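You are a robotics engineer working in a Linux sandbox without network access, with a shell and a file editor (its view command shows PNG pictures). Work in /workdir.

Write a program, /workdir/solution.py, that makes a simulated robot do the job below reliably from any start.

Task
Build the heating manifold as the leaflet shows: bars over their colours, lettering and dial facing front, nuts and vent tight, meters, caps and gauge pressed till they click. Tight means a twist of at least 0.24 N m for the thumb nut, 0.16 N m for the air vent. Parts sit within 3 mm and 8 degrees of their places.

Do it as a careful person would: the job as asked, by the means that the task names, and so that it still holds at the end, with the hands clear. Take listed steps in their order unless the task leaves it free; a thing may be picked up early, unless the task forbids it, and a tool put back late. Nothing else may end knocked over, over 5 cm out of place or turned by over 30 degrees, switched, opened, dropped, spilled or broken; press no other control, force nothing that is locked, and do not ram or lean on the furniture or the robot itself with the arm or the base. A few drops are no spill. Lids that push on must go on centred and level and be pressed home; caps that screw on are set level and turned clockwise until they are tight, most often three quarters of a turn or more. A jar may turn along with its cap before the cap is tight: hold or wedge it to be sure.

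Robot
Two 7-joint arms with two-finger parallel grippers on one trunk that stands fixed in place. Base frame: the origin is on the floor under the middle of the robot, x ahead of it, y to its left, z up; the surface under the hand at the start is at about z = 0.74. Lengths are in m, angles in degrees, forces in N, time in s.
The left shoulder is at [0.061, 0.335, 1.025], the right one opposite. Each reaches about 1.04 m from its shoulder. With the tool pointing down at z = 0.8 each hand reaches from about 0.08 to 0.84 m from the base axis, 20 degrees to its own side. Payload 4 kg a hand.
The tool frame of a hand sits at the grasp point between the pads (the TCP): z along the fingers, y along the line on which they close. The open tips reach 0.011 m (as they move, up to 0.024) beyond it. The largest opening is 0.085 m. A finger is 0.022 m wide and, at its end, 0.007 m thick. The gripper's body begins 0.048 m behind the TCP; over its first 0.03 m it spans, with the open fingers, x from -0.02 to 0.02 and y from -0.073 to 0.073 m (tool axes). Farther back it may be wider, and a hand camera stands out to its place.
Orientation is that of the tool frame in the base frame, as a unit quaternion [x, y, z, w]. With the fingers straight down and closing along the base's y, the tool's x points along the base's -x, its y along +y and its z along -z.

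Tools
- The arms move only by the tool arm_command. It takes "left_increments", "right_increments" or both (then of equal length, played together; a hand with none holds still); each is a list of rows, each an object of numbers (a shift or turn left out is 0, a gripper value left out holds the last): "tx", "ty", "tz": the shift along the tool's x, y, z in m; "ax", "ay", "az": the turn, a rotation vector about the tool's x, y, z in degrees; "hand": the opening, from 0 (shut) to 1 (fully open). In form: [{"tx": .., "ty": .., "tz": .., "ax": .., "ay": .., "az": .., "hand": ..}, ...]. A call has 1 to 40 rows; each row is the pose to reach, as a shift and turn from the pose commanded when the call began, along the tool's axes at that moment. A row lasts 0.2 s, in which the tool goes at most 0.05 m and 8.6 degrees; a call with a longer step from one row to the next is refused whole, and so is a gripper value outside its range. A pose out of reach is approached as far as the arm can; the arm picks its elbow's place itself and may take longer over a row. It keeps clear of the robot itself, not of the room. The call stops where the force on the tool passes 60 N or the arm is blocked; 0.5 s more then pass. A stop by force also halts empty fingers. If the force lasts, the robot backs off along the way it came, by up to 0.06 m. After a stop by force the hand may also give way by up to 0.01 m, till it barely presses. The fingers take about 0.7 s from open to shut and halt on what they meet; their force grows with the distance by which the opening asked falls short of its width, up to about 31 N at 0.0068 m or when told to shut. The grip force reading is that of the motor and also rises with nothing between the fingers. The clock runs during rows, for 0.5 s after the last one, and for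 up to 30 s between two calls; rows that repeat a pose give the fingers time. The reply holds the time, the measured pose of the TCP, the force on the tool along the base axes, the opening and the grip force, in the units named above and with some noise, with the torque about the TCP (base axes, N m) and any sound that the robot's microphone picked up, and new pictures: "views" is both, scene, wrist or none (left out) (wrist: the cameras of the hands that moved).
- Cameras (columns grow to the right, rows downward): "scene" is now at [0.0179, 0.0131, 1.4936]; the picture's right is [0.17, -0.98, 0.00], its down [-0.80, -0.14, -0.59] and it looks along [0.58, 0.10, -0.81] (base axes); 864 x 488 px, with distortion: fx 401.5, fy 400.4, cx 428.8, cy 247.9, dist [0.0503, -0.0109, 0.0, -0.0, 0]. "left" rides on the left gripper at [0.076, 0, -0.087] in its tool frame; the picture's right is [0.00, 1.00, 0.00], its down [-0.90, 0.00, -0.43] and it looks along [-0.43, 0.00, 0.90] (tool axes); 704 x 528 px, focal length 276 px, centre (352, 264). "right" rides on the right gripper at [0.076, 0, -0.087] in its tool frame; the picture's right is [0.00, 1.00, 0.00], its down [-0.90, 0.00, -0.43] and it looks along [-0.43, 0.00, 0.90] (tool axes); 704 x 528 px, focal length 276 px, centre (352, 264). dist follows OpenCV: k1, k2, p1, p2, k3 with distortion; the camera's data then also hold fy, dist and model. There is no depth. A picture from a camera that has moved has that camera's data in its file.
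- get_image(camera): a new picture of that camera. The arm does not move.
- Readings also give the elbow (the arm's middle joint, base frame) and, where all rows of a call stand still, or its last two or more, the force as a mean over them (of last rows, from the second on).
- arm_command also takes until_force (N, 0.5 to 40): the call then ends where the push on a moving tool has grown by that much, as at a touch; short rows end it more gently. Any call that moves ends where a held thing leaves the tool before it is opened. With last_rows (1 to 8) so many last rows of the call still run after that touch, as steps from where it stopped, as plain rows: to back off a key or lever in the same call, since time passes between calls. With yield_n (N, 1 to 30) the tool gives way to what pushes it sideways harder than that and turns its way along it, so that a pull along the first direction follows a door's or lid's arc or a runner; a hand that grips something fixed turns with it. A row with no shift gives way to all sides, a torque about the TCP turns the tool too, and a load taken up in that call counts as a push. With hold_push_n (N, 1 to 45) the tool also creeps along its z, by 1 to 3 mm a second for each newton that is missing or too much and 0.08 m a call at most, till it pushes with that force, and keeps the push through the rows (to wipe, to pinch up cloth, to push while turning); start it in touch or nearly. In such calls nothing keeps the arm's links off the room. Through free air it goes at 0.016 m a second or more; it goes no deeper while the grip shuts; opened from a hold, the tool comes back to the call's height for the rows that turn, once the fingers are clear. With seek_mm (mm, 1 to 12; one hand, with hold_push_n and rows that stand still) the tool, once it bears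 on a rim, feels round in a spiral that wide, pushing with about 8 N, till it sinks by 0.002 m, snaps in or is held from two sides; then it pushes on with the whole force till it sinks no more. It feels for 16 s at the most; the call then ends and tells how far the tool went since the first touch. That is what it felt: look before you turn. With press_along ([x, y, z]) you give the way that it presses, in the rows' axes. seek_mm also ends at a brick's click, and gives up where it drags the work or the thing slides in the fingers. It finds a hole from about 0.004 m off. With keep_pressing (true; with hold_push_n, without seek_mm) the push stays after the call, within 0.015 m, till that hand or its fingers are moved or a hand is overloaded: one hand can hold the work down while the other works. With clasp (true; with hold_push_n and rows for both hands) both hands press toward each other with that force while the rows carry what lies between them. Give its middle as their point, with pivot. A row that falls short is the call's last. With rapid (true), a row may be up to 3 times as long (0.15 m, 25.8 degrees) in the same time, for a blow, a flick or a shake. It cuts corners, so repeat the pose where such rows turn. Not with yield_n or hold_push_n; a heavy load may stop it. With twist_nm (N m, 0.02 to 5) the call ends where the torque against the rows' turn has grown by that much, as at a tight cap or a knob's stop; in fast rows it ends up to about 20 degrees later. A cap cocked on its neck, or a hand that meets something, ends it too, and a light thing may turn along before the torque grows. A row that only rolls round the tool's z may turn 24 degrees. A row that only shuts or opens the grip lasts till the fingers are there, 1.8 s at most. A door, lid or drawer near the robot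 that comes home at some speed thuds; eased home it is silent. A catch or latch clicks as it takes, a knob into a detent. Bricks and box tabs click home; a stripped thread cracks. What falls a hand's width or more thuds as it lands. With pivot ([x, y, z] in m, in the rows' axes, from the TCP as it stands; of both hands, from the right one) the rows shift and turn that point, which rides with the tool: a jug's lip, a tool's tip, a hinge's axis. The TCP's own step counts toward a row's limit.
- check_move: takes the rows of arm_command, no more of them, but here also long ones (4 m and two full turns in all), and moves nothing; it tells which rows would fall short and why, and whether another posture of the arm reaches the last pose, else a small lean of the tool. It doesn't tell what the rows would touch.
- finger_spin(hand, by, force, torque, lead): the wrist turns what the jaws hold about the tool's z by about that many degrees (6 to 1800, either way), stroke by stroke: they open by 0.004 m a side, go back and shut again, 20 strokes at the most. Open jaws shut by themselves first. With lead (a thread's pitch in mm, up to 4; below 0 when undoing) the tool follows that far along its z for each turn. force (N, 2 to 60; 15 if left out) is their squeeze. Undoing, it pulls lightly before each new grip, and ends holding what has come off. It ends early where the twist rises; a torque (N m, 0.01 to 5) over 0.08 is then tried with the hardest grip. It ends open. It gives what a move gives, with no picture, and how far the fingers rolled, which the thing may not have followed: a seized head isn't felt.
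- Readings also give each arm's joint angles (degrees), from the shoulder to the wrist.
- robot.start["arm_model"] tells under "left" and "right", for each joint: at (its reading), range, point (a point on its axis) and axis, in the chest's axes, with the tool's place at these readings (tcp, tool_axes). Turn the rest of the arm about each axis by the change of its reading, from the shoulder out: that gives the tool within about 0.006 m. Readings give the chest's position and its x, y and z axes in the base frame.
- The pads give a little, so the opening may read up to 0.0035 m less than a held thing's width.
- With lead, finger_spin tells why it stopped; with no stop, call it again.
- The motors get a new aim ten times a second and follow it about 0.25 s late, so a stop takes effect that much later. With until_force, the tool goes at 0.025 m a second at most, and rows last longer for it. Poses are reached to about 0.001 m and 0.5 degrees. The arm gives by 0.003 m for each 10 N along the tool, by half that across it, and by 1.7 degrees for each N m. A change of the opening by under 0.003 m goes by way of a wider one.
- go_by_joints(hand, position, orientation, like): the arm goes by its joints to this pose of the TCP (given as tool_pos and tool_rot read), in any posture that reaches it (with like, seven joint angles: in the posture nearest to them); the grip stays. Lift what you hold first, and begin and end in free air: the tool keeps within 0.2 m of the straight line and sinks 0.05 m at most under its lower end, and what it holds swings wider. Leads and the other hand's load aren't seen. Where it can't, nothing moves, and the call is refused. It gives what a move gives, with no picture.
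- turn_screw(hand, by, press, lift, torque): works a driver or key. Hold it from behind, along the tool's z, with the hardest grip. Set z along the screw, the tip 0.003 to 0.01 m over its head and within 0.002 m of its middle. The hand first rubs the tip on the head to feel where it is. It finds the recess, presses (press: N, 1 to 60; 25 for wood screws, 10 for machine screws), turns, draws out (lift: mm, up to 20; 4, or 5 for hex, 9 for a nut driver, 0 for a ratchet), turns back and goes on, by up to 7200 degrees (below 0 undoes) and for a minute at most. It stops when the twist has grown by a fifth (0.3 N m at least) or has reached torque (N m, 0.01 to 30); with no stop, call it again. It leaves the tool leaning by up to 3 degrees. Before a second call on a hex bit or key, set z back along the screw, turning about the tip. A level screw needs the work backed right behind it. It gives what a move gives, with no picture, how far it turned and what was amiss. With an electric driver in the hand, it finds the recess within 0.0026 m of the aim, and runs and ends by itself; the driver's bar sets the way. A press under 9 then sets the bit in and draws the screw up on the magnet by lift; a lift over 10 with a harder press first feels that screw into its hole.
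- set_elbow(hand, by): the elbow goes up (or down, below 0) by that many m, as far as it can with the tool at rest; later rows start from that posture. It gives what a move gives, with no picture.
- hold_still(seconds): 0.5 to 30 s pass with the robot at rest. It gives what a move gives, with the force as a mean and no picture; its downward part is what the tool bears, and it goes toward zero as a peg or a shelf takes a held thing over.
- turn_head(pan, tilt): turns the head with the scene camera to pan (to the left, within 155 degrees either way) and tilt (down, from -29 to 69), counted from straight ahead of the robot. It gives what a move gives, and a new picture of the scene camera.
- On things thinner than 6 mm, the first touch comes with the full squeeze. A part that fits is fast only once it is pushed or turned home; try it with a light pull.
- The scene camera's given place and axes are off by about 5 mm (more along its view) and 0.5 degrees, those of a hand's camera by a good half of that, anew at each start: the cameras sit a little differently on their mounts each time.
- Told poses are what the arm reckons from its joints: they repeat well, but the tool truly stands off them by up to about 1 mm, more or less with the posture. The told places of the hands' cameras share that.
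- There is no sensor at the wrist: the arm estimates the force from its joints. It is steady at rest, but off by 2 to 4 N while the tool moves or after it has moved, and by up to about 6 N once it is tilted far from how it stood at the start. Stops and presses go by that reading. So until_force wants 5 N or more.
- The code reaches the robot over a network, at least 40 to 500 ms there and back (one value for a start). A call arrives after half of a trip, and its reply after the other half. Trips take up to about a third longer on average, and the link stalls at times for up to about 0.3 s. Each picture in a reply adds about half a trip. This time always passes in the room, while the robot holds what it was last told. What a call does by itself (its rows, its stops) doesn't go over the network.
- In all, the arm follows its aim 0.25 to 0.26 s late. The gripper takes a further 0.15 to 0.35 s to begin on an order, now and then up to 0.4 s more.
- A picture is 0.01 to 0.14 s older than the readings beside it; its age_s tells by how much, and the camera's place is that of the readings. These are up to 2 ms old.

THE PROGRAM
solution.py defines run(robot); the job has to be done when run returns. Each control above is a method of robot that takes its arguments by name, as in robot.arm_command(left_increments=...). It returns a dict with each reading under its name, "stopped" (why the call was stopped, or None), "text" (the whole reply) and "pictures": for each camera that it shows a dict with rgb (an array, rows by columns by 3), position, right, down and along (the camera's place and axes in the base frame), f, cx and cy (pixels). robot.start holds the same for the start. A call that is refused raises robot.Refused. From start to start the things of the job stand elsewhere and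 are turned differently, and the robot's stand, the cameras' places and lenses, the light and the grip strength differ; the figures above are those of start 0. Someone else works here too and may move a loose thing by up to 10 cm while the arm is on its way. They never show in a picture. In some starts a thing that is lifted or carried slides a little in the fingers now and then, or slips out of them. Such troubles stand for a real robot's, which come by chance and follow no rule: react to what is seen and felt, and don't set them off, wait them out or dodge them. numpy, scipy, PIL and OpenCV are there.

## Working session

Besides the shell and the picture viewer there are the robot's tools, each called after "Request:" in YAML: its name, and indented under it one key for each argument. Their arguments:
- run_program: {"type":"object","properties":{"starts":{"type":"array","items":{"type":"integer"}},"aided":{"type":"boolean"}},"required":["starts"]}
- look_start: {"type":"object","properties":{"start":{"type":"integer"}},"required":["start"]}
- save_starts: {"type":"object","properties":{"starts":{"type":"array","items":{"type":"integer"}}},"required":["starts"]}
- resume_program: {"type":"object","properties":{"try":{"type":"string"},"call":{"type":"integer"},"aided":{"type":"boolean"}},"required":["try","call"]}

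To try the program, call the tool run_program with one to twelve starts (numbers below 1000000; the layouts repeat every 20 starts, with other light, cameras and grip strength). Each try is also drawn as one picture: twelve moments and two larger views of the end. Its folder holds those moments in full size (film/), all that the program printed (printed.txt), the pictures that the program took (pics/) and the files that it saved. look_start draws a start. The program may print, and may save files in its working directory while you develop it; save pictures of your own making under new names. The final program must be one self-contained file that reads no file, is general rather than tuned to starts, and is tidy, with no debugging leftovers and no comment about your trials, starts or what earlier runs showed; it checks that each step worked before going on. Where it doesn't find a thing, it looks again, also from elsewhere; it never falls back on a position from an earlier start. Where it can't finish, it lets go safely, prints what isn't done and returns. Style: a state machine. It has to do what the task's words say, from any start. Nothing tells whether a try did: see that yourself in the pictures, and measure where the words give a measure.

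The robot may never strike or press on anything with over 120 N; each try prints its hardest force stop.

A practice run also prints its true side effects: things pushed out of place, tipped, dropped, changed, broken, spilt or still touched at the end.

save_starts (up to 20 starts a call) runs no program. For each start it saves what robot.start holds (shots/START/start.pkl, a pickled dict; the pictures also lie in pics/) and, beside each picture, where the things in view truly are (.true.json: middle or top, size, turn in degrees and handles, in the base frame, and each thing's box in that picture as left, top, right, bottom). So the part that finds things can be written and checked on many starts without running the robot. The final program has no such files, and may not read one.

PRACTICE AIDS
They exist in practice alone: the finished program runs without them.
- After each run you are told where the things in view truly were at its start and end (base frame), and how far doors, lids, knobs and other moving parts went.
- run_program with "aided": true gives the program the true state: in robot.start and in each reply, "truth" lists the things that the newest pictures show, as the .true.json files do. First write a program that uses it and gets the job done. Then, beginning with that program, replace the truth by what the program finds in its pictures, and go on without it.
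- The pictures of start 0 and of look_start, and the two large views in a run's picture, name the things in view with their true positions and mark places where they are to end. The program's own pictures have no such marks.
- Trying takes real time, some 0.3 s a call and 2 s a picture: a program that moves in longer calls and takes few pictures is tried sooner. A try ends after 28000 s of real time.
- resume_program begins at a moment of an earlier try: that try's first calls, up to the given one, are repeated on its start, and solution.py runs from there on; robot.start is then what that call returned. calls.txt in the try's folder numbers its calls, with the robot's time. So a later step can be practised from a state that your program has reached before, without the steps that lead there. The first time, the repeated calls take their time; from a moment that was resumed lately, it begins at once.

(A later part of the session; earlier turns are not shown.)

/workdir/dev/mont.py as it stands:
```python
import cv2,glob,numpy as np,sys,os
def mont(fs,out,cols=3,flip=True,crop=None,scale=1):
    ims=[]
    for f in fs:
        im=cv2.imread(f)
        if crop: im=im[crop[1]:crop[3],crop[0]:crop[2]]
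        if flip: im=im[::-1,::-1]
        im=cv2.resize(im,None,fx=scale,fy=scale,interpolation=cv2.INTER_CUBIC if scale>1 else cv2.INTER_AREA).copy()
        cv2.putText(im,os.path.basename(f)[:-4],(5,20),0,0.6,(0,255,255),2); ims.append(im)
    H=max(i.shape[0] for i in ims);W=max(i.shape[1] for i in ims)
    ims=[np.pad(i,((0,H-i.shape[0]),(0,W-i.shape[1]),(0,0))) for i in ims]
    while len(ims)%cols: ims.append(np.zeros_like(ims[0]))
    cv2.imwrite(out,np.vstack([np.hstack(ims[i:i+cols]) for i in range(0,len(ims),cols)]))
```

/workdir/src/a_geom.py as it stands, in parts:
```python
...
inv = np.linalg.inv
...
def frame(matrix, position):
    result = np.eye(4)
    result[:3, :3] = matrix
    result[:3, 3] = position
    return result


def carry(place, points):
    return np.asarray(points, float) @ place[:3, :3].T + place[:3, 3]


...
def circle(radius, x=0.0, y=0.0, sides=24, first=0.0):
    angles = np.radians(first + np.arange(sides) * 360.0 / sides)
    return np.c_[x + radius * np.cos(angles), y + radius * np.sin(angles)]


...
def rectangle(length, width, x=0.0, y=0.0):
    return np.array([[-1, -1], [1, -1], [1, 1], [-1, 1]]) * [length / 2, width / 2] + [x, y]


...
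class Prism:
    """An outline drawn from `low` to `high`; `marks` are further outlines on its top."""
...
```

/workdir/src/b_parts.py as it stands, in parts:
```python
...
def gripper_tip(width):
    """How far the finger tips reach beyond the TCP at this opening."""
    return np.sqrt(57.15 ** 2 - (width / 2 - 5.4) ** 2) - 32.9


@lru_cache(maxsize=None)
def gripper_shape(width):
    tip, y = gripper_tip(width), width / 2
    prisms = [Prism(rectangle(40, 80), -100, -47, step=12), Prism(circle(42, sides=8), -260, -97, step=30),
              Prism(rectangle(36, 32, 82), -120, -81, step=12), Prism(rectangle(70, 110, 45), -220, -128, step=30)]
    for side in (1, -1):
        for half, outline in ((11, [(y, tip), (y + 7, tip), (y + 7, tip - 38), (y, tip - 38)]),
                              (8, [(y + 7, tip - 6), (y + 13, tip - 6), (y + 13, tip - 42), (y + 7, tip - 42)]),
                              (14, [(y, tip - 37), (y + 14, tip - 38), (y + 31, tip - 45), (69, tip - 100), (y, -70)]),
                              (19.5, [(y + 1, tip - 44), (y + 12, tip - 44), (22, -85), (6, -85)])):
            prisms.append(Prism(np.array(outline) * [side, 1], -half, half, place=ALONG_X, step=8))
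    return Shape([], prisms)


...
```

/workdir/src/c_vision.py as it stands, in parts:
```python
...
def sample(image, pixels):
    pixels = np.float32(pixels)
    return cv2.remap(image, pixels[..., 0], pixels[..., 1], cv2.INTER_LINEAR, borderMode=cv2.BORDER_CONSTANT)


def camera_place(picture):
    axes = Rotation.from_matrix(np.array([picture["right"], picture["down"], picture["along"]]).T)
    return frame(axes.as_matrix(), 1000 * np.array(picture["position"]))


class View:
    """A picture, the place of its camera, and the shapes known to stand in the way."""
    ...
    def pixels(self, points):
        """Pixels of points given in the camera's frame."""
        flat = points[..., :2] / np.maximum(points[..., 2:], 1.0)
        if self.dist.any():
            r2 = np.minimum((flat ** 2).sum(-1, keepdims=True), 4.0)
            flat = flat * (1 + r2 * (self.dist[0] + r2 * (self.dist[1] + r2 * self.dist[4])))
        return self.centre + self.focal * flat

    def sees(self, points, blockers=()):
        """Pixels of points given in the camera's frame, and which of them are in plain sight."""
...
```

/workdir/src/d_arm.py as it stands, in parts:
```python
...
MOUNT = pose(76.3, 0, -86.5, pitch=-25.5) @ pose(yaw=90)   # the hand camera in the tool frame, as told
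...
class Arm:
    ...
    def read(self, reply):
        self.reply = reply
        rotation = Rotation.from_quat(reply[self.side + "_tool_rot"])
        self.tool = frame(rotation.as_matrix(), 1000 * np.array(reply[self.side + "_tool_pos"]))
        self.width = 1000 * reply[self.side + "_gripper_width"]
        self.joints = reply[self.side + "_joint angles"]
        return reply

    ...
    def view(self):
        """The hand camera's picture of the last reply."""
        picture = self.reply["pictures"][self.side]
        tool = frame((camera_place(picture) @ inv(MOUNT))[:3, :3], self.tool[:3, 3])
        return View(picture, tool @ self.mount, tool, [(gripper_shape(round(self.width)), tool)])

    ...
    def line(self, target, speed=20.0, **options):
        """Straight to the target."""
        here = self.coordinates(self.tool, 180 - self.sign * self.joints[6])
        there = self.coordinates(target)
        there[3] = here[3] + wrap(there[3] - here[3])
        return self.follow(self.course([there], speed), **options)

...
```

```bash
cd /workdir && cat > dev/sv.py <<'E'
import pickle,cv2,numpy as np,sys
def load(n):
    import glob
    f=glob.glob(f'/workdir/runs/00[78]_start{n}/survey.pkl')[0]
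    return pickle.load(open(f,'rb'))
def grid(ims,cols,out):
    H=max(i.shape[0] for i in ims);W=max(i.shape[1] for i in ims)
    ims=[np.pad(i,((0,H-i.shape[0]),(0,W-i.shape[1]),(0,0))) for i in ims]
    while len(ims)%cols: ims.append(np.zeros_like(ims[0]))
    cv2.imwrite(out,np.vstack([np.hstack(ims[i:i+cols]) for i in range(0,len(ims),cols)]))
if __name__=='__main__':
    L=load(int(sys.argv[1]))
    print([(l[0],l[1]) for l in L])
    grid([l[2]['rgb'][:,:,::-1] for l in L if l[0]!='cal']+[L[4][2]['rgb'][:,:,::-1]],2,'/workdir/dev/a.png')
E
python3 dev/sv.py 10
```

```text
[('park', 'left'), ('park', 'right'), ('scene', 'scene'), ('back', 'left'), ('cal', 'left'), ('cal', 'left'), ('cal', 'left'), ('cal', 'left'), ('cal', 'left'), ('back', 'right'), ('cal', 'right'), ('cal', 'right'), ('cal', 'right'), ('cal', 'right'), ('cal', 'right')]
```

View /workdir/dev/a.png

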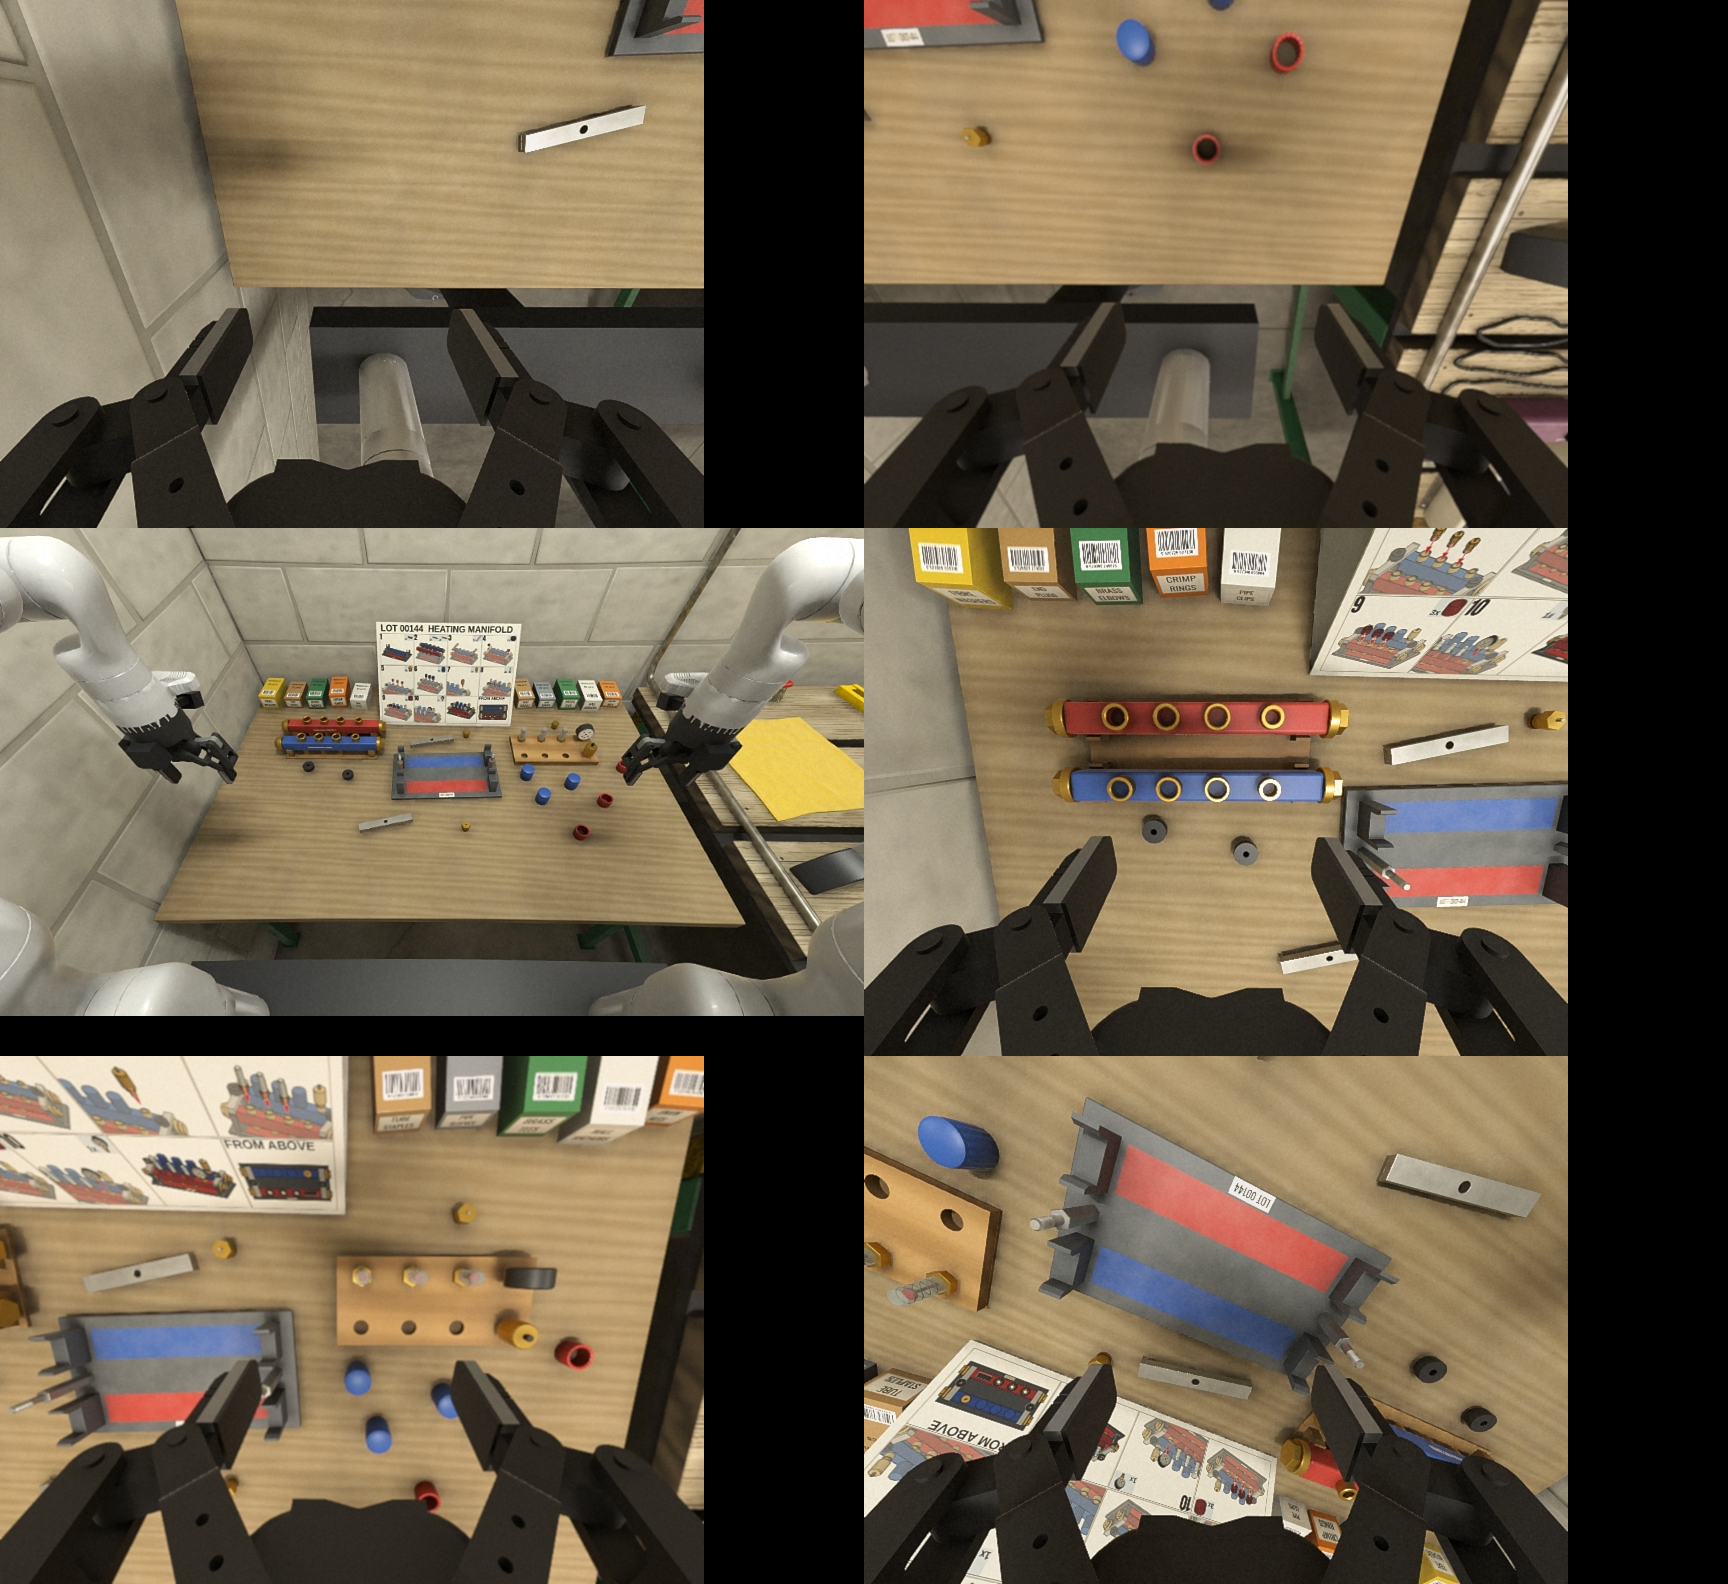

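```bash
cd /workdir && cat > dev/lib.py <<'E'
import glob,pickle,sys
exec(''.join(open(f).read() for f in sorted(glob.glob('/workdir/src/[a-d]_*.py'))))
sys.path.insert(0,'/workdir/dev')
from sv import load,grid
def mkview(l,mount=None):
    tag,side,p,tool,w,truth=l
    if side=='scene': return View(p,camera_place(p))
    t=frame((camera_place(p)@inv(MOUNT))[:3,:3],tool[:3,3])
    return View(p,t@(MOUNT if mount is None else mount),t,[(gripper_shape(round(w)),t)])
def top(v,z=740,s=2.,xr=(250,1000),yr=(-750,700)):
    X,Y=np.meshgrid(np.arange(xr[1],xr[0],-s),np.arange(yr[1],yr[0],-s),indexing='ij')
    P=np.dstack([X,Y,0*X+z])
    return sample(v.rgb,v.pixels(carry(inv(v.place),P)))[:,:,::-1].copy()
E
cat > dev/t5.py <<'E'
exec(open('/workdir/dev/lib.py').read())
ims=[]
for n in (0,1,2,3,4,5,7,12,14,16,19,10):
    L=load(n); v=mkview([l for l in L if l[0]=='scene'][0])
    im=top(v,s=2.5)
    for x in range(300,1000,100): cv2.line(im,(0,int((1000-x)/2.5)),(15,int((1000-x)/2.5)),(0,255,0),1); cv2.putText(im,str(x),(16,int((1000-x)/2.5)+4),0,0.4,(0,255,0))
    cv2.putText(im,str(n),(300,290),0,0.8,(0,255,255),2); ims.append(im)
grid(ims,3,'dev/a.png')
E
python3 dev/t5.py
```

```text
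(no output)
```

View /workdir/dev/a.png

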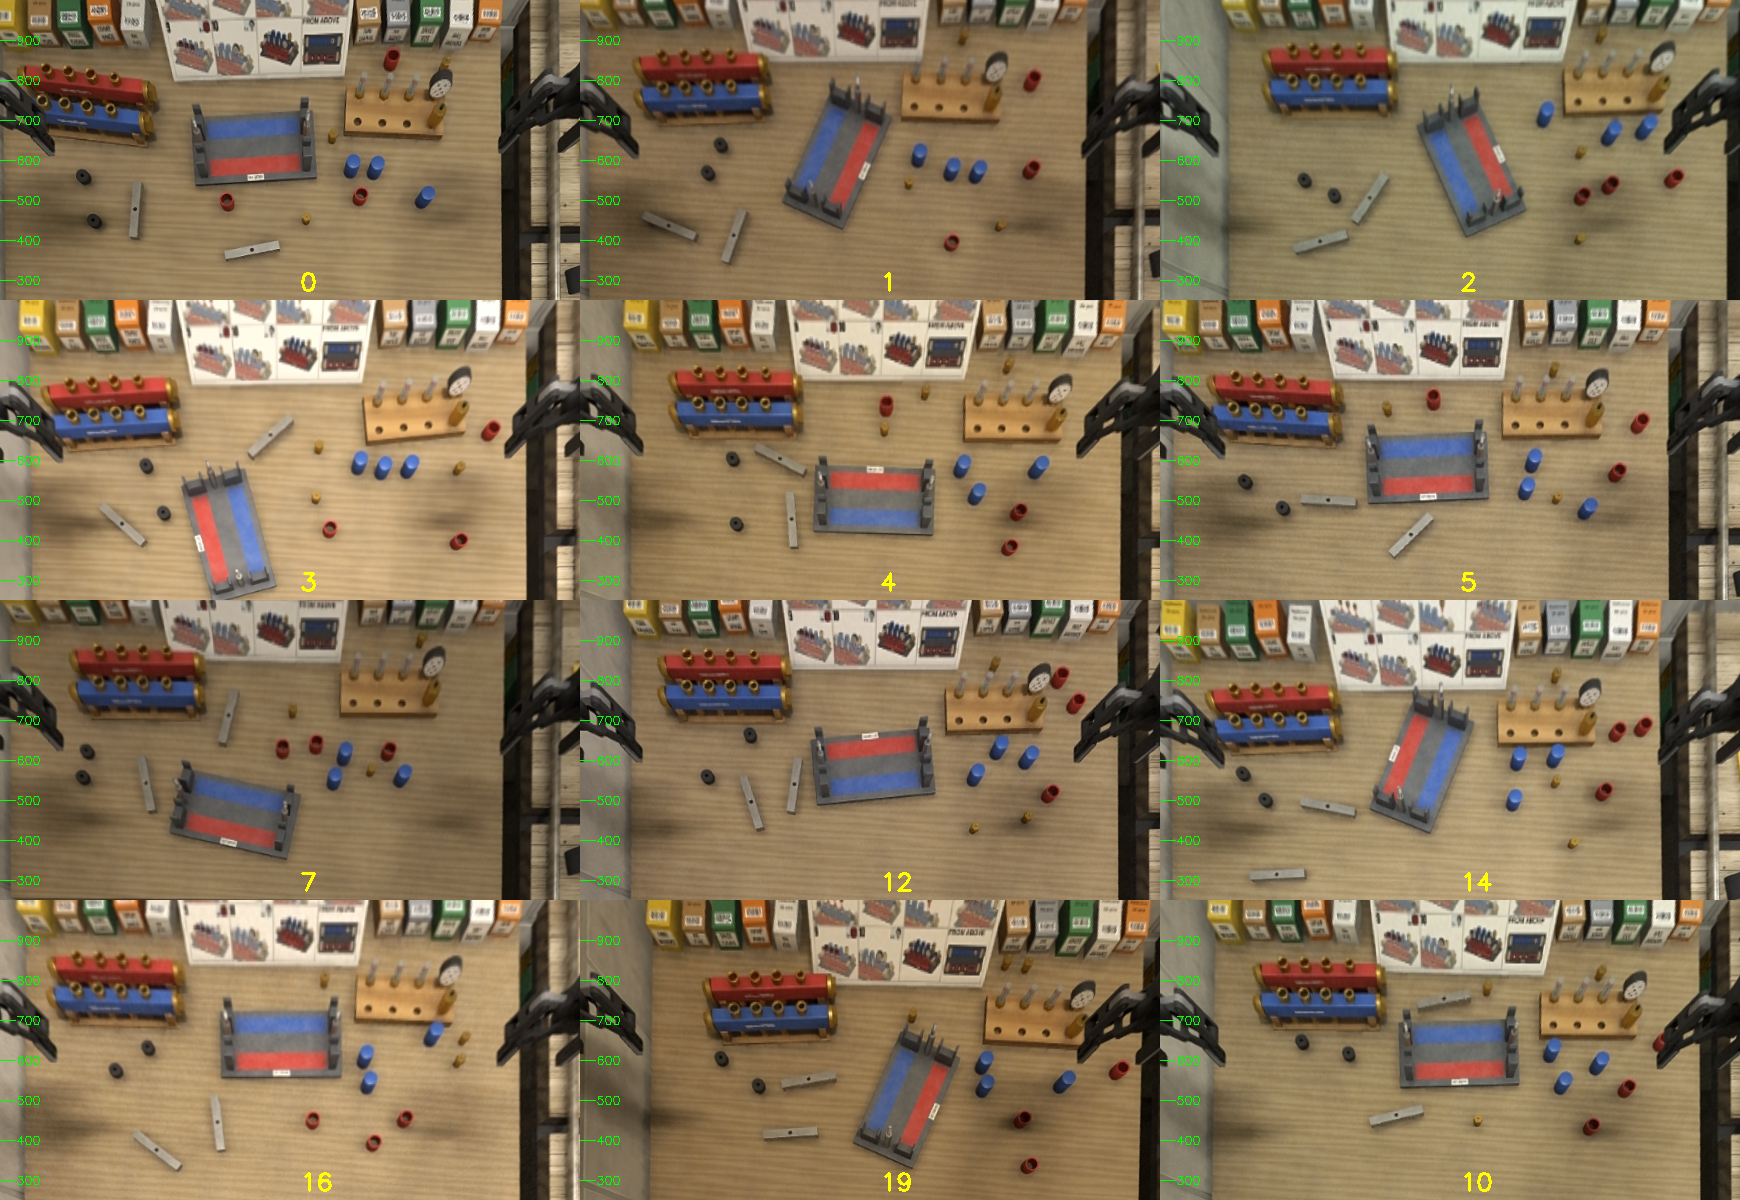

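```bash
cd /workdir && ls runs/004_start0/pics runs/005_start0/pics runs/006_start0/pics | grep png | tr '\n' ' '; cat dev/t4.py; python3 - <<'E'
import sys,glob; sys.path.insert(0,'dev')
from mont import mont
fs=sorted(glob.glob('runs/006_start0/pics/*_right.png'))+sorted(glob.glob('runs/005_start0/pics/*_right.png'))
print(len(fs)); mont(fs[:20],'dev/a.png',cols=5,flip=False,scale=0.5)
E
```

```text
000_left.png 000_right.png 000_scene.png 006_left.png 011_left.png 016_left.png 021_left.png 026_left.png 031_left.png 036_left.png 041_left.png 046_left.png 051_left.png 056_left.png 062_right.png 067_right.png 072_right.png 077_right.png 082_right.png 087_right.png 092_right.png 093_scene.png 000_left.png 000_right.png 000_scene.png 005_left.png 009_left.png 013_left.png 017_left.png 021_left.png 025_left.png 029_left.png 033_left.png 036_left.png 039_left.png 042_left.png 045_left.png 047_left.png 051_left.png 053_left.png 056_left.png 062_right.png 066_right.png 070_right.png 074_right.png 078_right.png 082_right.png 084_right.png 087_right.png 089_right.png 092_right.png 094_right.png 097_right.png 099_right.png 102_right.png 104_scene.png 000_left.png 000_right.png 000_scene.png 004_left.png 005_right.png 008_left.png 009_right.png 011_left.png 012_right.png 014_left.png 015_right.png 018_left.png 019_right.png 026_right.png 028_right.png 030_right.png 033_right.png 039_right.png 042_right.png 044_right.png import sys; sys.path.insert(0,'dev')
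from geo import *
from collections import defaultdict
np.set_printoptions(suppress=True,precision=2,linewidth=150)
D=defaultdict(list)
for i in range(20):
    T={}
    for c in ['scene','left','right']:
        for t in json.load(open(f'shots/{i}/pics/000_{c}.true.json'))['things']: T[(t['name'],tuple(t['centre']))]=t
    for c in ['scene','left','right']:
        p=load(f'shots/{i}/pics/000_{c}.png'); im=np.log(cv2.GaussianBlur(p['rgb'],(0,0),0.8).astype(float)+4)
        F=np.dstack([im[...,0]-im[...,1],im[...,2]-im[...,1],im.mean(2)])
        def get(P):
            uv=np.round(proj(p,np.array(P))).astype(int); ok=(uv[:,0]>0)&(uv[:,0]<F.shape[1])&(uv[:,1]>0)&(uv[:,1]<(488 if c=='scene' else 290))
            return F[uv[ok,1],uv[ok,0]]
        g=np.array([(x,y,.74) for x in np.arange(.28,.6,.01) for y in np.arange(-.4,.4,.01)]); s=get(g); ref=np.median(s,0)
        D['ref',c=='scene'].append(ref); D['table',c=='scene']+=list(s[::20]-ref)
        for (n,_),t in T.items():
            o=np.array(t['centre']); a=np.radians(t['yaw']); ex=np.array([np.cos(a),np.sin(a),0]); ey=np.array([-ex[1],ex[0],0]); o[2]=.74; z=np.array([0,0,1e-3])
            pts={'manifold bracket':{'rs':[o-.045*ey+12*z],'bs':[o+.045*ey+12*z],'plate':[o+12*z]},'clamp strap':{'strap':[o+16*z+k*ey for k in(-.04,.04)]},'thumb nut':{'nut':[o+15*z+.008*ey]},
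             'valve insert':{'insert':[o+18*z]},'blue valve cap':{'cap':[o+30*z]},'red lock collar':{'collar':[o+20*z+[0,.014,0]]},'red manifold bar':{'rbar':[o+55*z+.105*ex]},'blue manifold bar':{'bbar':[o+55*z+.105*ex]},
             'flow meter':{'rack':[o+17*z-.032*ey],'tube':[o+45*z]}}.get(n,{})
            for k,P in pts.items(): D[k,c=='scene']+=list(get(P)-ref)
for k in sorted(D):
    a=np.array(D[k])
    if len(a): print(k,len(a),'u',np.percentile(a[:,0],[5,20,50,80,95]),'v',np.percentile(a[:,1],[5,20,50,80,95]),'l',np.percentile(a[:,2],[5,20,50,80,95]))
28
```

View /workdir/dev/a.png

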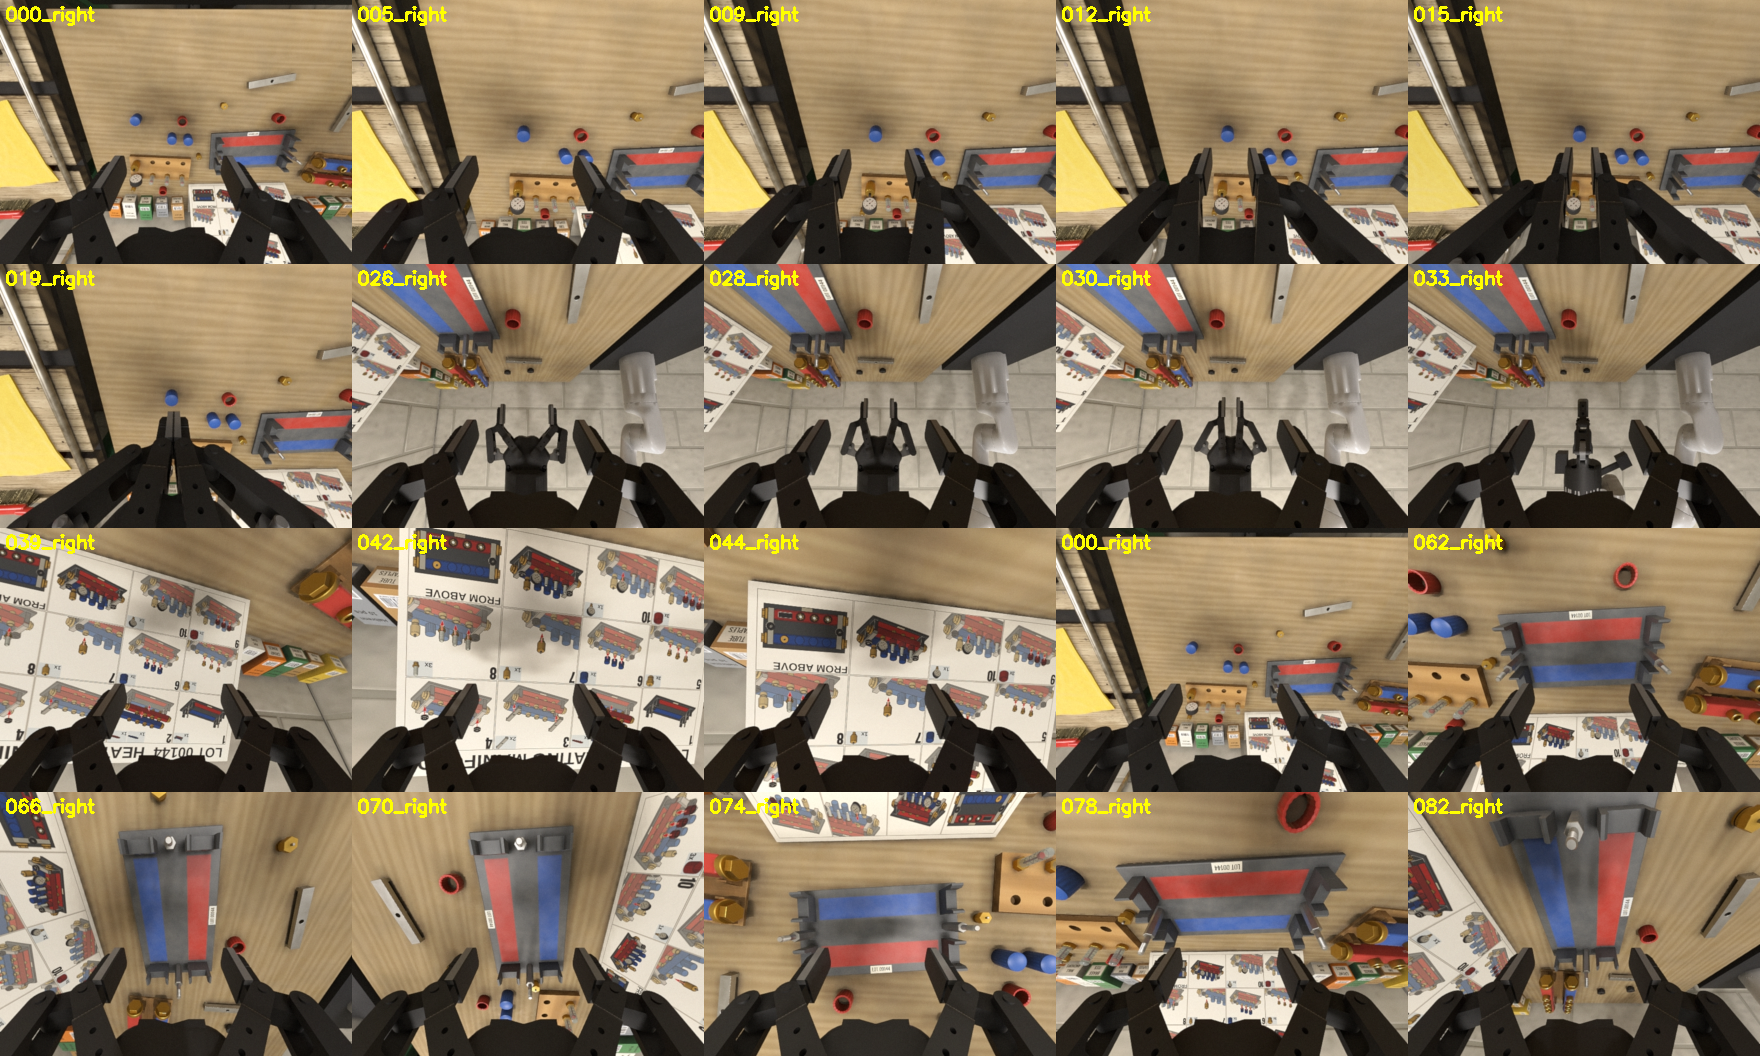

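```bash
cd /workdir && python3 - <<'E'
import sys,glob; sys.path.insert(0,'dev')
from mont import mont
fs=sorted(glob.glob('runs/005_start0/pics/*_right.png'))[-8:]
print(fs); mont(fs,'dev/a.png',cols=3,flip=True,scale=0.9)
E
```

```text
['runs/005_start0/pics/084_right.png', 'runs/005_start0/pics/087_right.png', 'runs/005_start0/pics/089_right.png', 'runs/005_start0/pics/092_right.png', 'runs/005_start0/pics/094_right.png', 'runs/005_start0/pics/097_right.png', 'runs/005_start0/pics/099_right.png', 'runs/005_start0/pics/102_right.png']
```

View /workdir/dev/a.png

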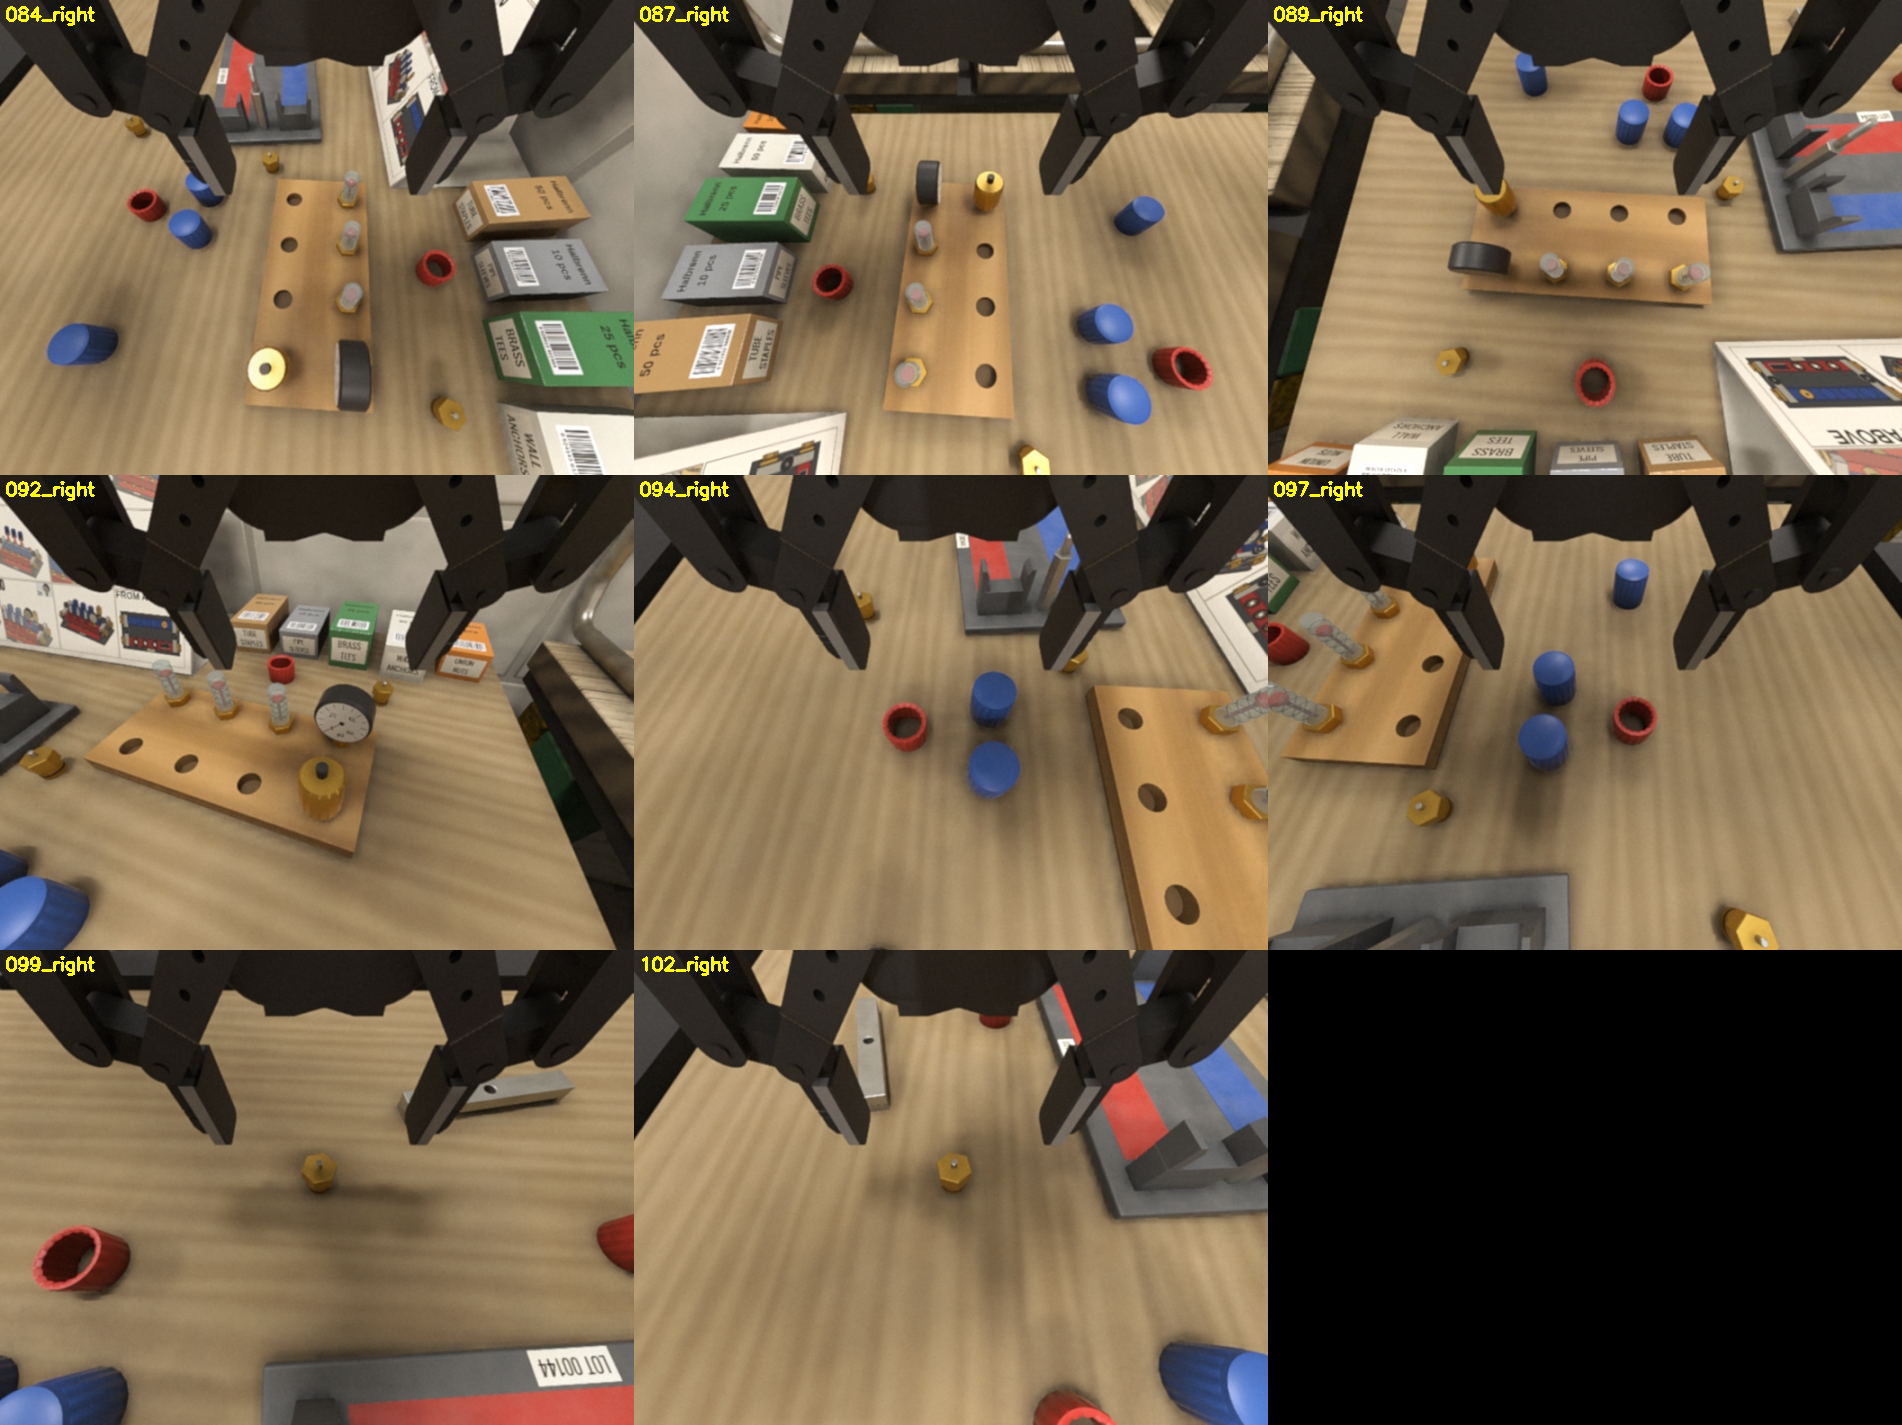

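```bash
cd /workdir && cat > dev/t6.py <<'E'
exec(open('/workdir/dev/lib.py').read())
np.set_printoptions(suppress=True,precision=2,linewidth=150)
G=np.array([(x,y,740) for x in range(280,780,10) for y in range(-500,500,10)],float)
def ref(v):
    px,ok=v.sees(carry(inv(v.place),G)); return np.median(sample(v.tints,px[ok][None])[0],0)
def classes(t):
    u,v,l=t.transpose(2,0,1)
    grey=(v>.1)&(v<.55)&(u<.03)&(u>-.33)
    return {'bench':(abs(u)<.07)&(abs(v)<.1),'wood':(u>.04)&(u<.3)&(v<-.1)&(v>-.3),'dark':grey&(l<-.45),'pale':grey&(l>-.45),'blue':v>.55,'red':(u>.35)&(v>-.2),'brass':v<-.3}
COL={'bench':(200,220,220),'wood':(60,120,200),'dark':(60,60,60),'pale':(150,200,120),'blue':(255,0,0),'red':(0,0,255),'brass':(0,220,255)}
ims=[]
for n in map(int,sys.argv[1:]):
    L=load(n); R={}
    for l in L:
        v=mkview(l); r=ref(v); R.setdefault(l[1],r); print(l[0],l[1],r-R[l[1]])
        if l[0] in('scene','back'):
            im=np.zeros_like(v.rgb); im[:]=(255,0,255)
            for k,m in classes(v.tints-R[l[1]]).items(): im[m]=COL[k]
            ims.append(im[:,80:784] if l[0]=='scene' else im)
grid([cv2.resize(i,None,fx=.9,fy=.9,interpolation=cv2.INTER_AREA) for i in ims],3,'dev/a.png')
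E
python3 dev/t6.py 10 3 7
```

```text
Traceback (most recent call last):
  File "/workdir/dev/t6.py", line 15, in <module>
    v=mkview(l); r=ref(v); R.setdefault(l[1],r); print(l[0],l[1],r-R[l[1]])
                   ~~~^^^
  File "/workdir/dev/t6.py", line 5, in ref
    px,ok=v.sees(carry(inv(v.place),G)); return np.median(sample(v.tints,px[ok][None])[0],0)
                                                          ~~~~~~^^^^^^^^^^^^^^^^^^^^^^
  File "<string>", line 231, in sample
cv2.error: OpenCV(4.12.0) /io/opencv/modules/imgproc/src/imgwarp.cpp:1703: error: (-215:Assertion failed) !_map1.empty() in function 'remap'
```

View /workdir/dev/a.png

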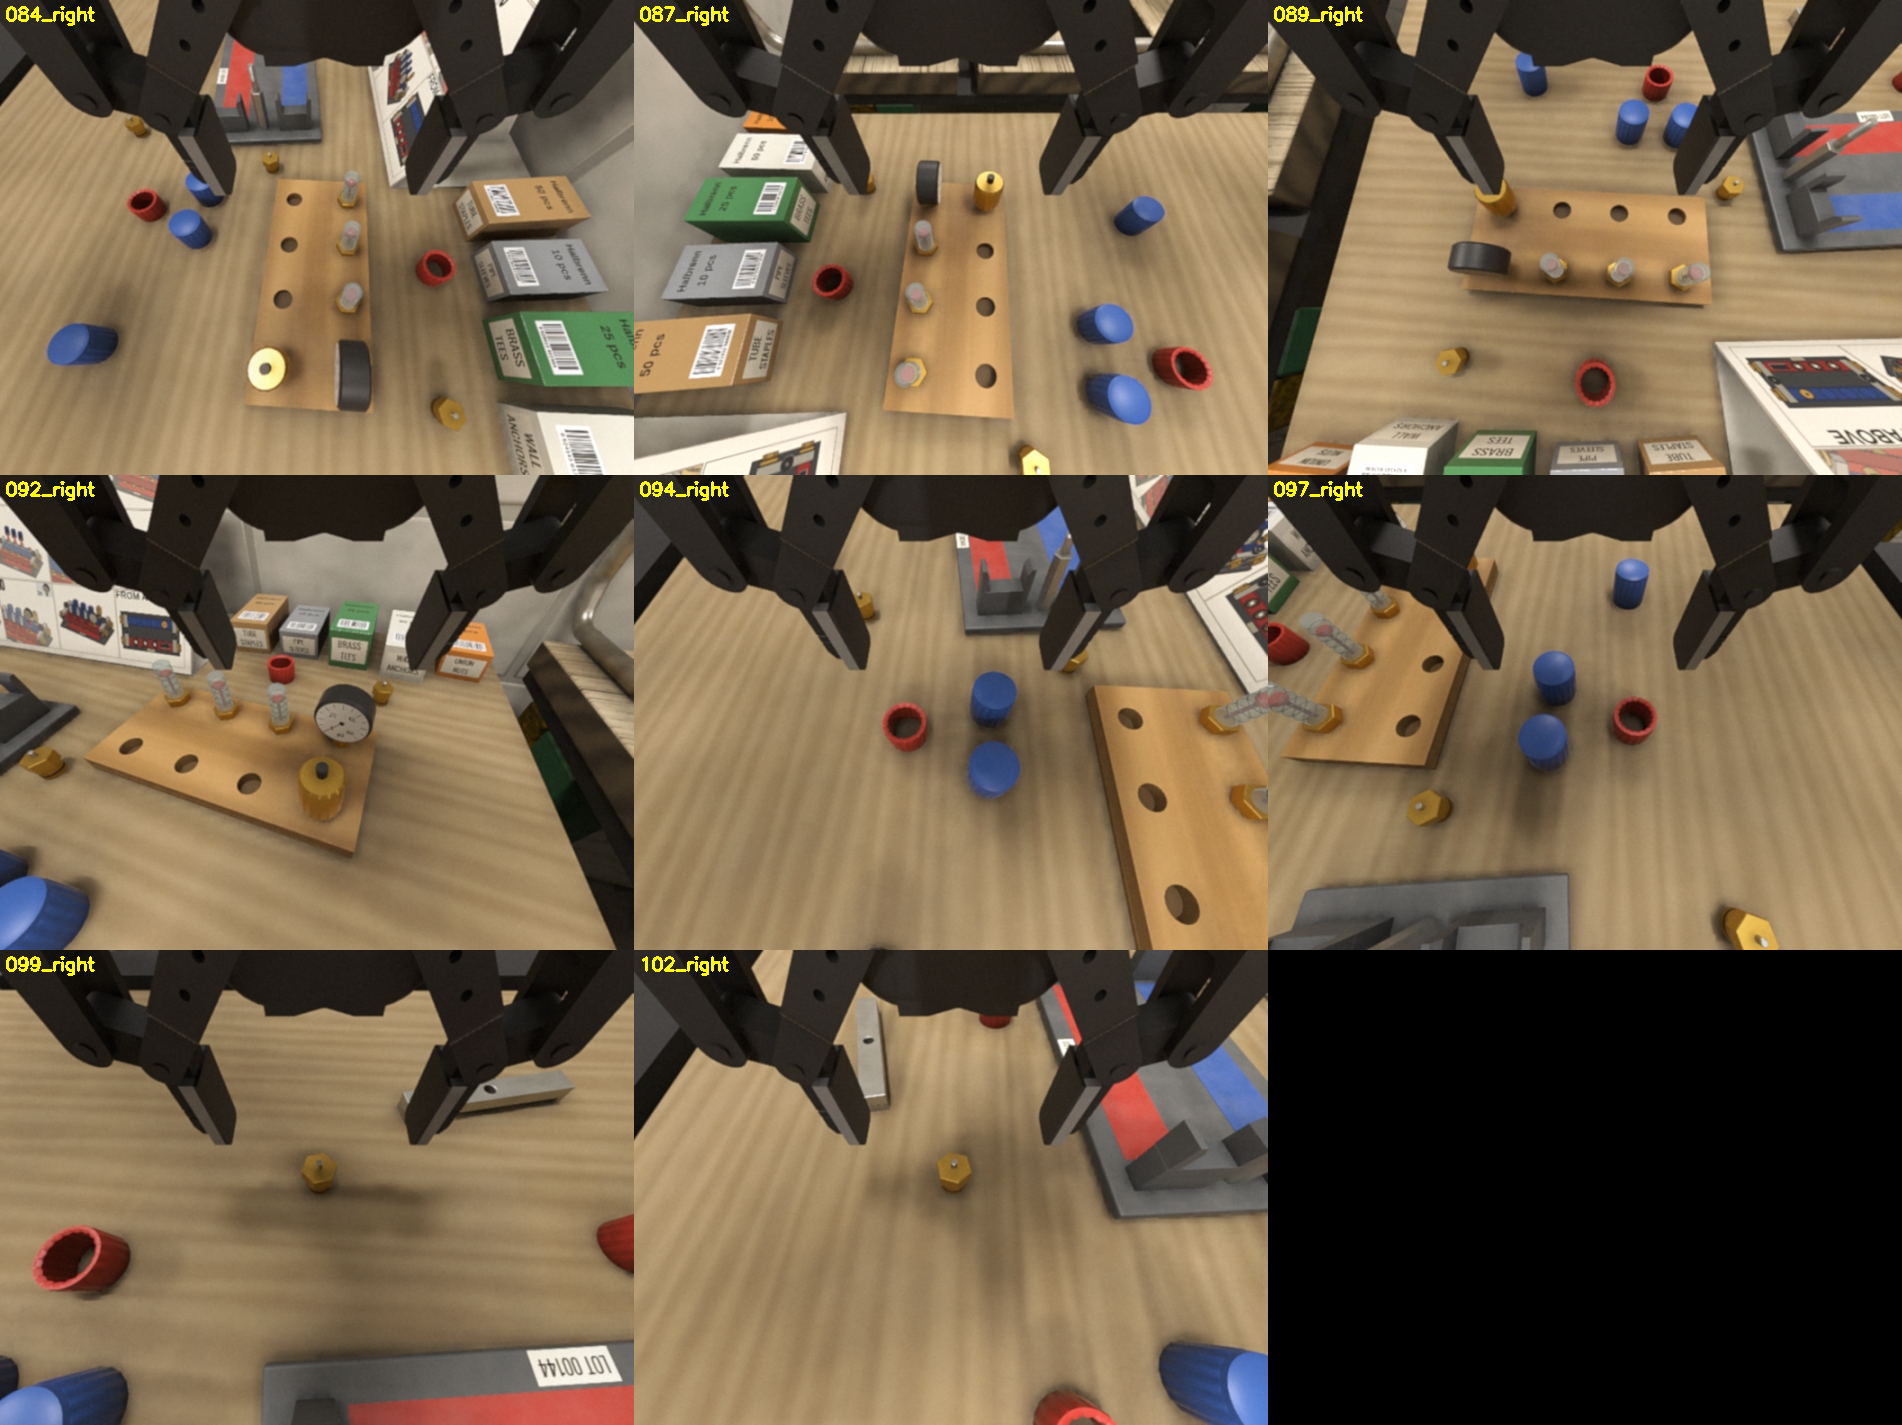

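```bash
cd /workdir && python3 - <<'E'
s=open('src/b_parts.py').read()
s=s.replace('''def gripper_shape(width):
    tip, y = gripper_tip(width), width / 2
    prisms = [Prism(rectangle(40, 80), -100, -47, step=12), Prism(circle(42, sides=8), -260, -97, step=30),
              Prism(rectangle(36, 32, 82), -120, -81, step=12), Prism(rectangle(70, 110, 45), -220, -128, step=30)]
''','''def gripper_shape(width, whole=True):
    """The fingers and the palm; the whole of it includes the wrist and the camera."""
    tip, y = gripper_tip(width), width / 2
    prisms = [Prism(rectangle(40, 80), -100, -47, step=12)]
    if whole:
        prisms += [Prism(circle(42, sides=8), -260, -97, step=30), Prism(rectangle(36, 32, 82), -120, -81, step=12),
                   Prism(rectangle(70, 110, 45), -220, -128, step=30)]
''')
open('src/b_parts.py','w').write(s)
for f in ('src/d_arm.py','dev/lib.py'):
    s=open(f).read().replace('gripper_shape(round(self.width))','gripper_shape(round(self.width), False)').replace('gripper_shape(round(w))','gripper_shape(round(w),False)')
    open(f,'w').write(s)
E
python3 dev/t6.py 10 3 7 | awk 'NR<32'
```

```text
park left [0. 0. 0.]
park right [0. 0. 0.]
scene scene [0. 0. 0.]
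back left [-0.    0.01 -0.04]
cal left [ 0.    0.   -0.15]
cal left [-0.    0.01 -0.22]
cal left [-0.    0.01 -0.04]
cal left [-0.    0.01 -0.04]
cal left [-0.    0.02 -0.03]
back right [-0.    0.01 -0.05]
cal right [-0.    0.   -0.08]
cal right [-0.    0.    0.01]
cal right [-0.    0.01  0.07]
cal right [-0.    0.01 -0.05]
cal right [-0.    0.01 -0.1 ]
park left [0. 0. 0.]
park right [0. 0. 0.]
scene scene [0. 0. 0.]
back left [ 0.01 -0.03 -0.36]
cal left [ 0.   -0.01 -0.18]
cal left [ 0.01 -0.01 -0.33]
cal left [ 0.   -0.   -0.09]
cal left [ 0.   -0.   -0.16]
cal left [ 0.   -0.   -0.07]
back right [ 0.01 -0.03 -0.23]
cal right [ 0.    0.   -0.08]
cal right [ 0.   -0.   -0.04]
cal right [ 0.   -0.   -0.07]
cal right [ 0.    0.   -0.05]
cal right [ 0.   -0.01 -0.1 ]
park left [0. 0. 0.]
```

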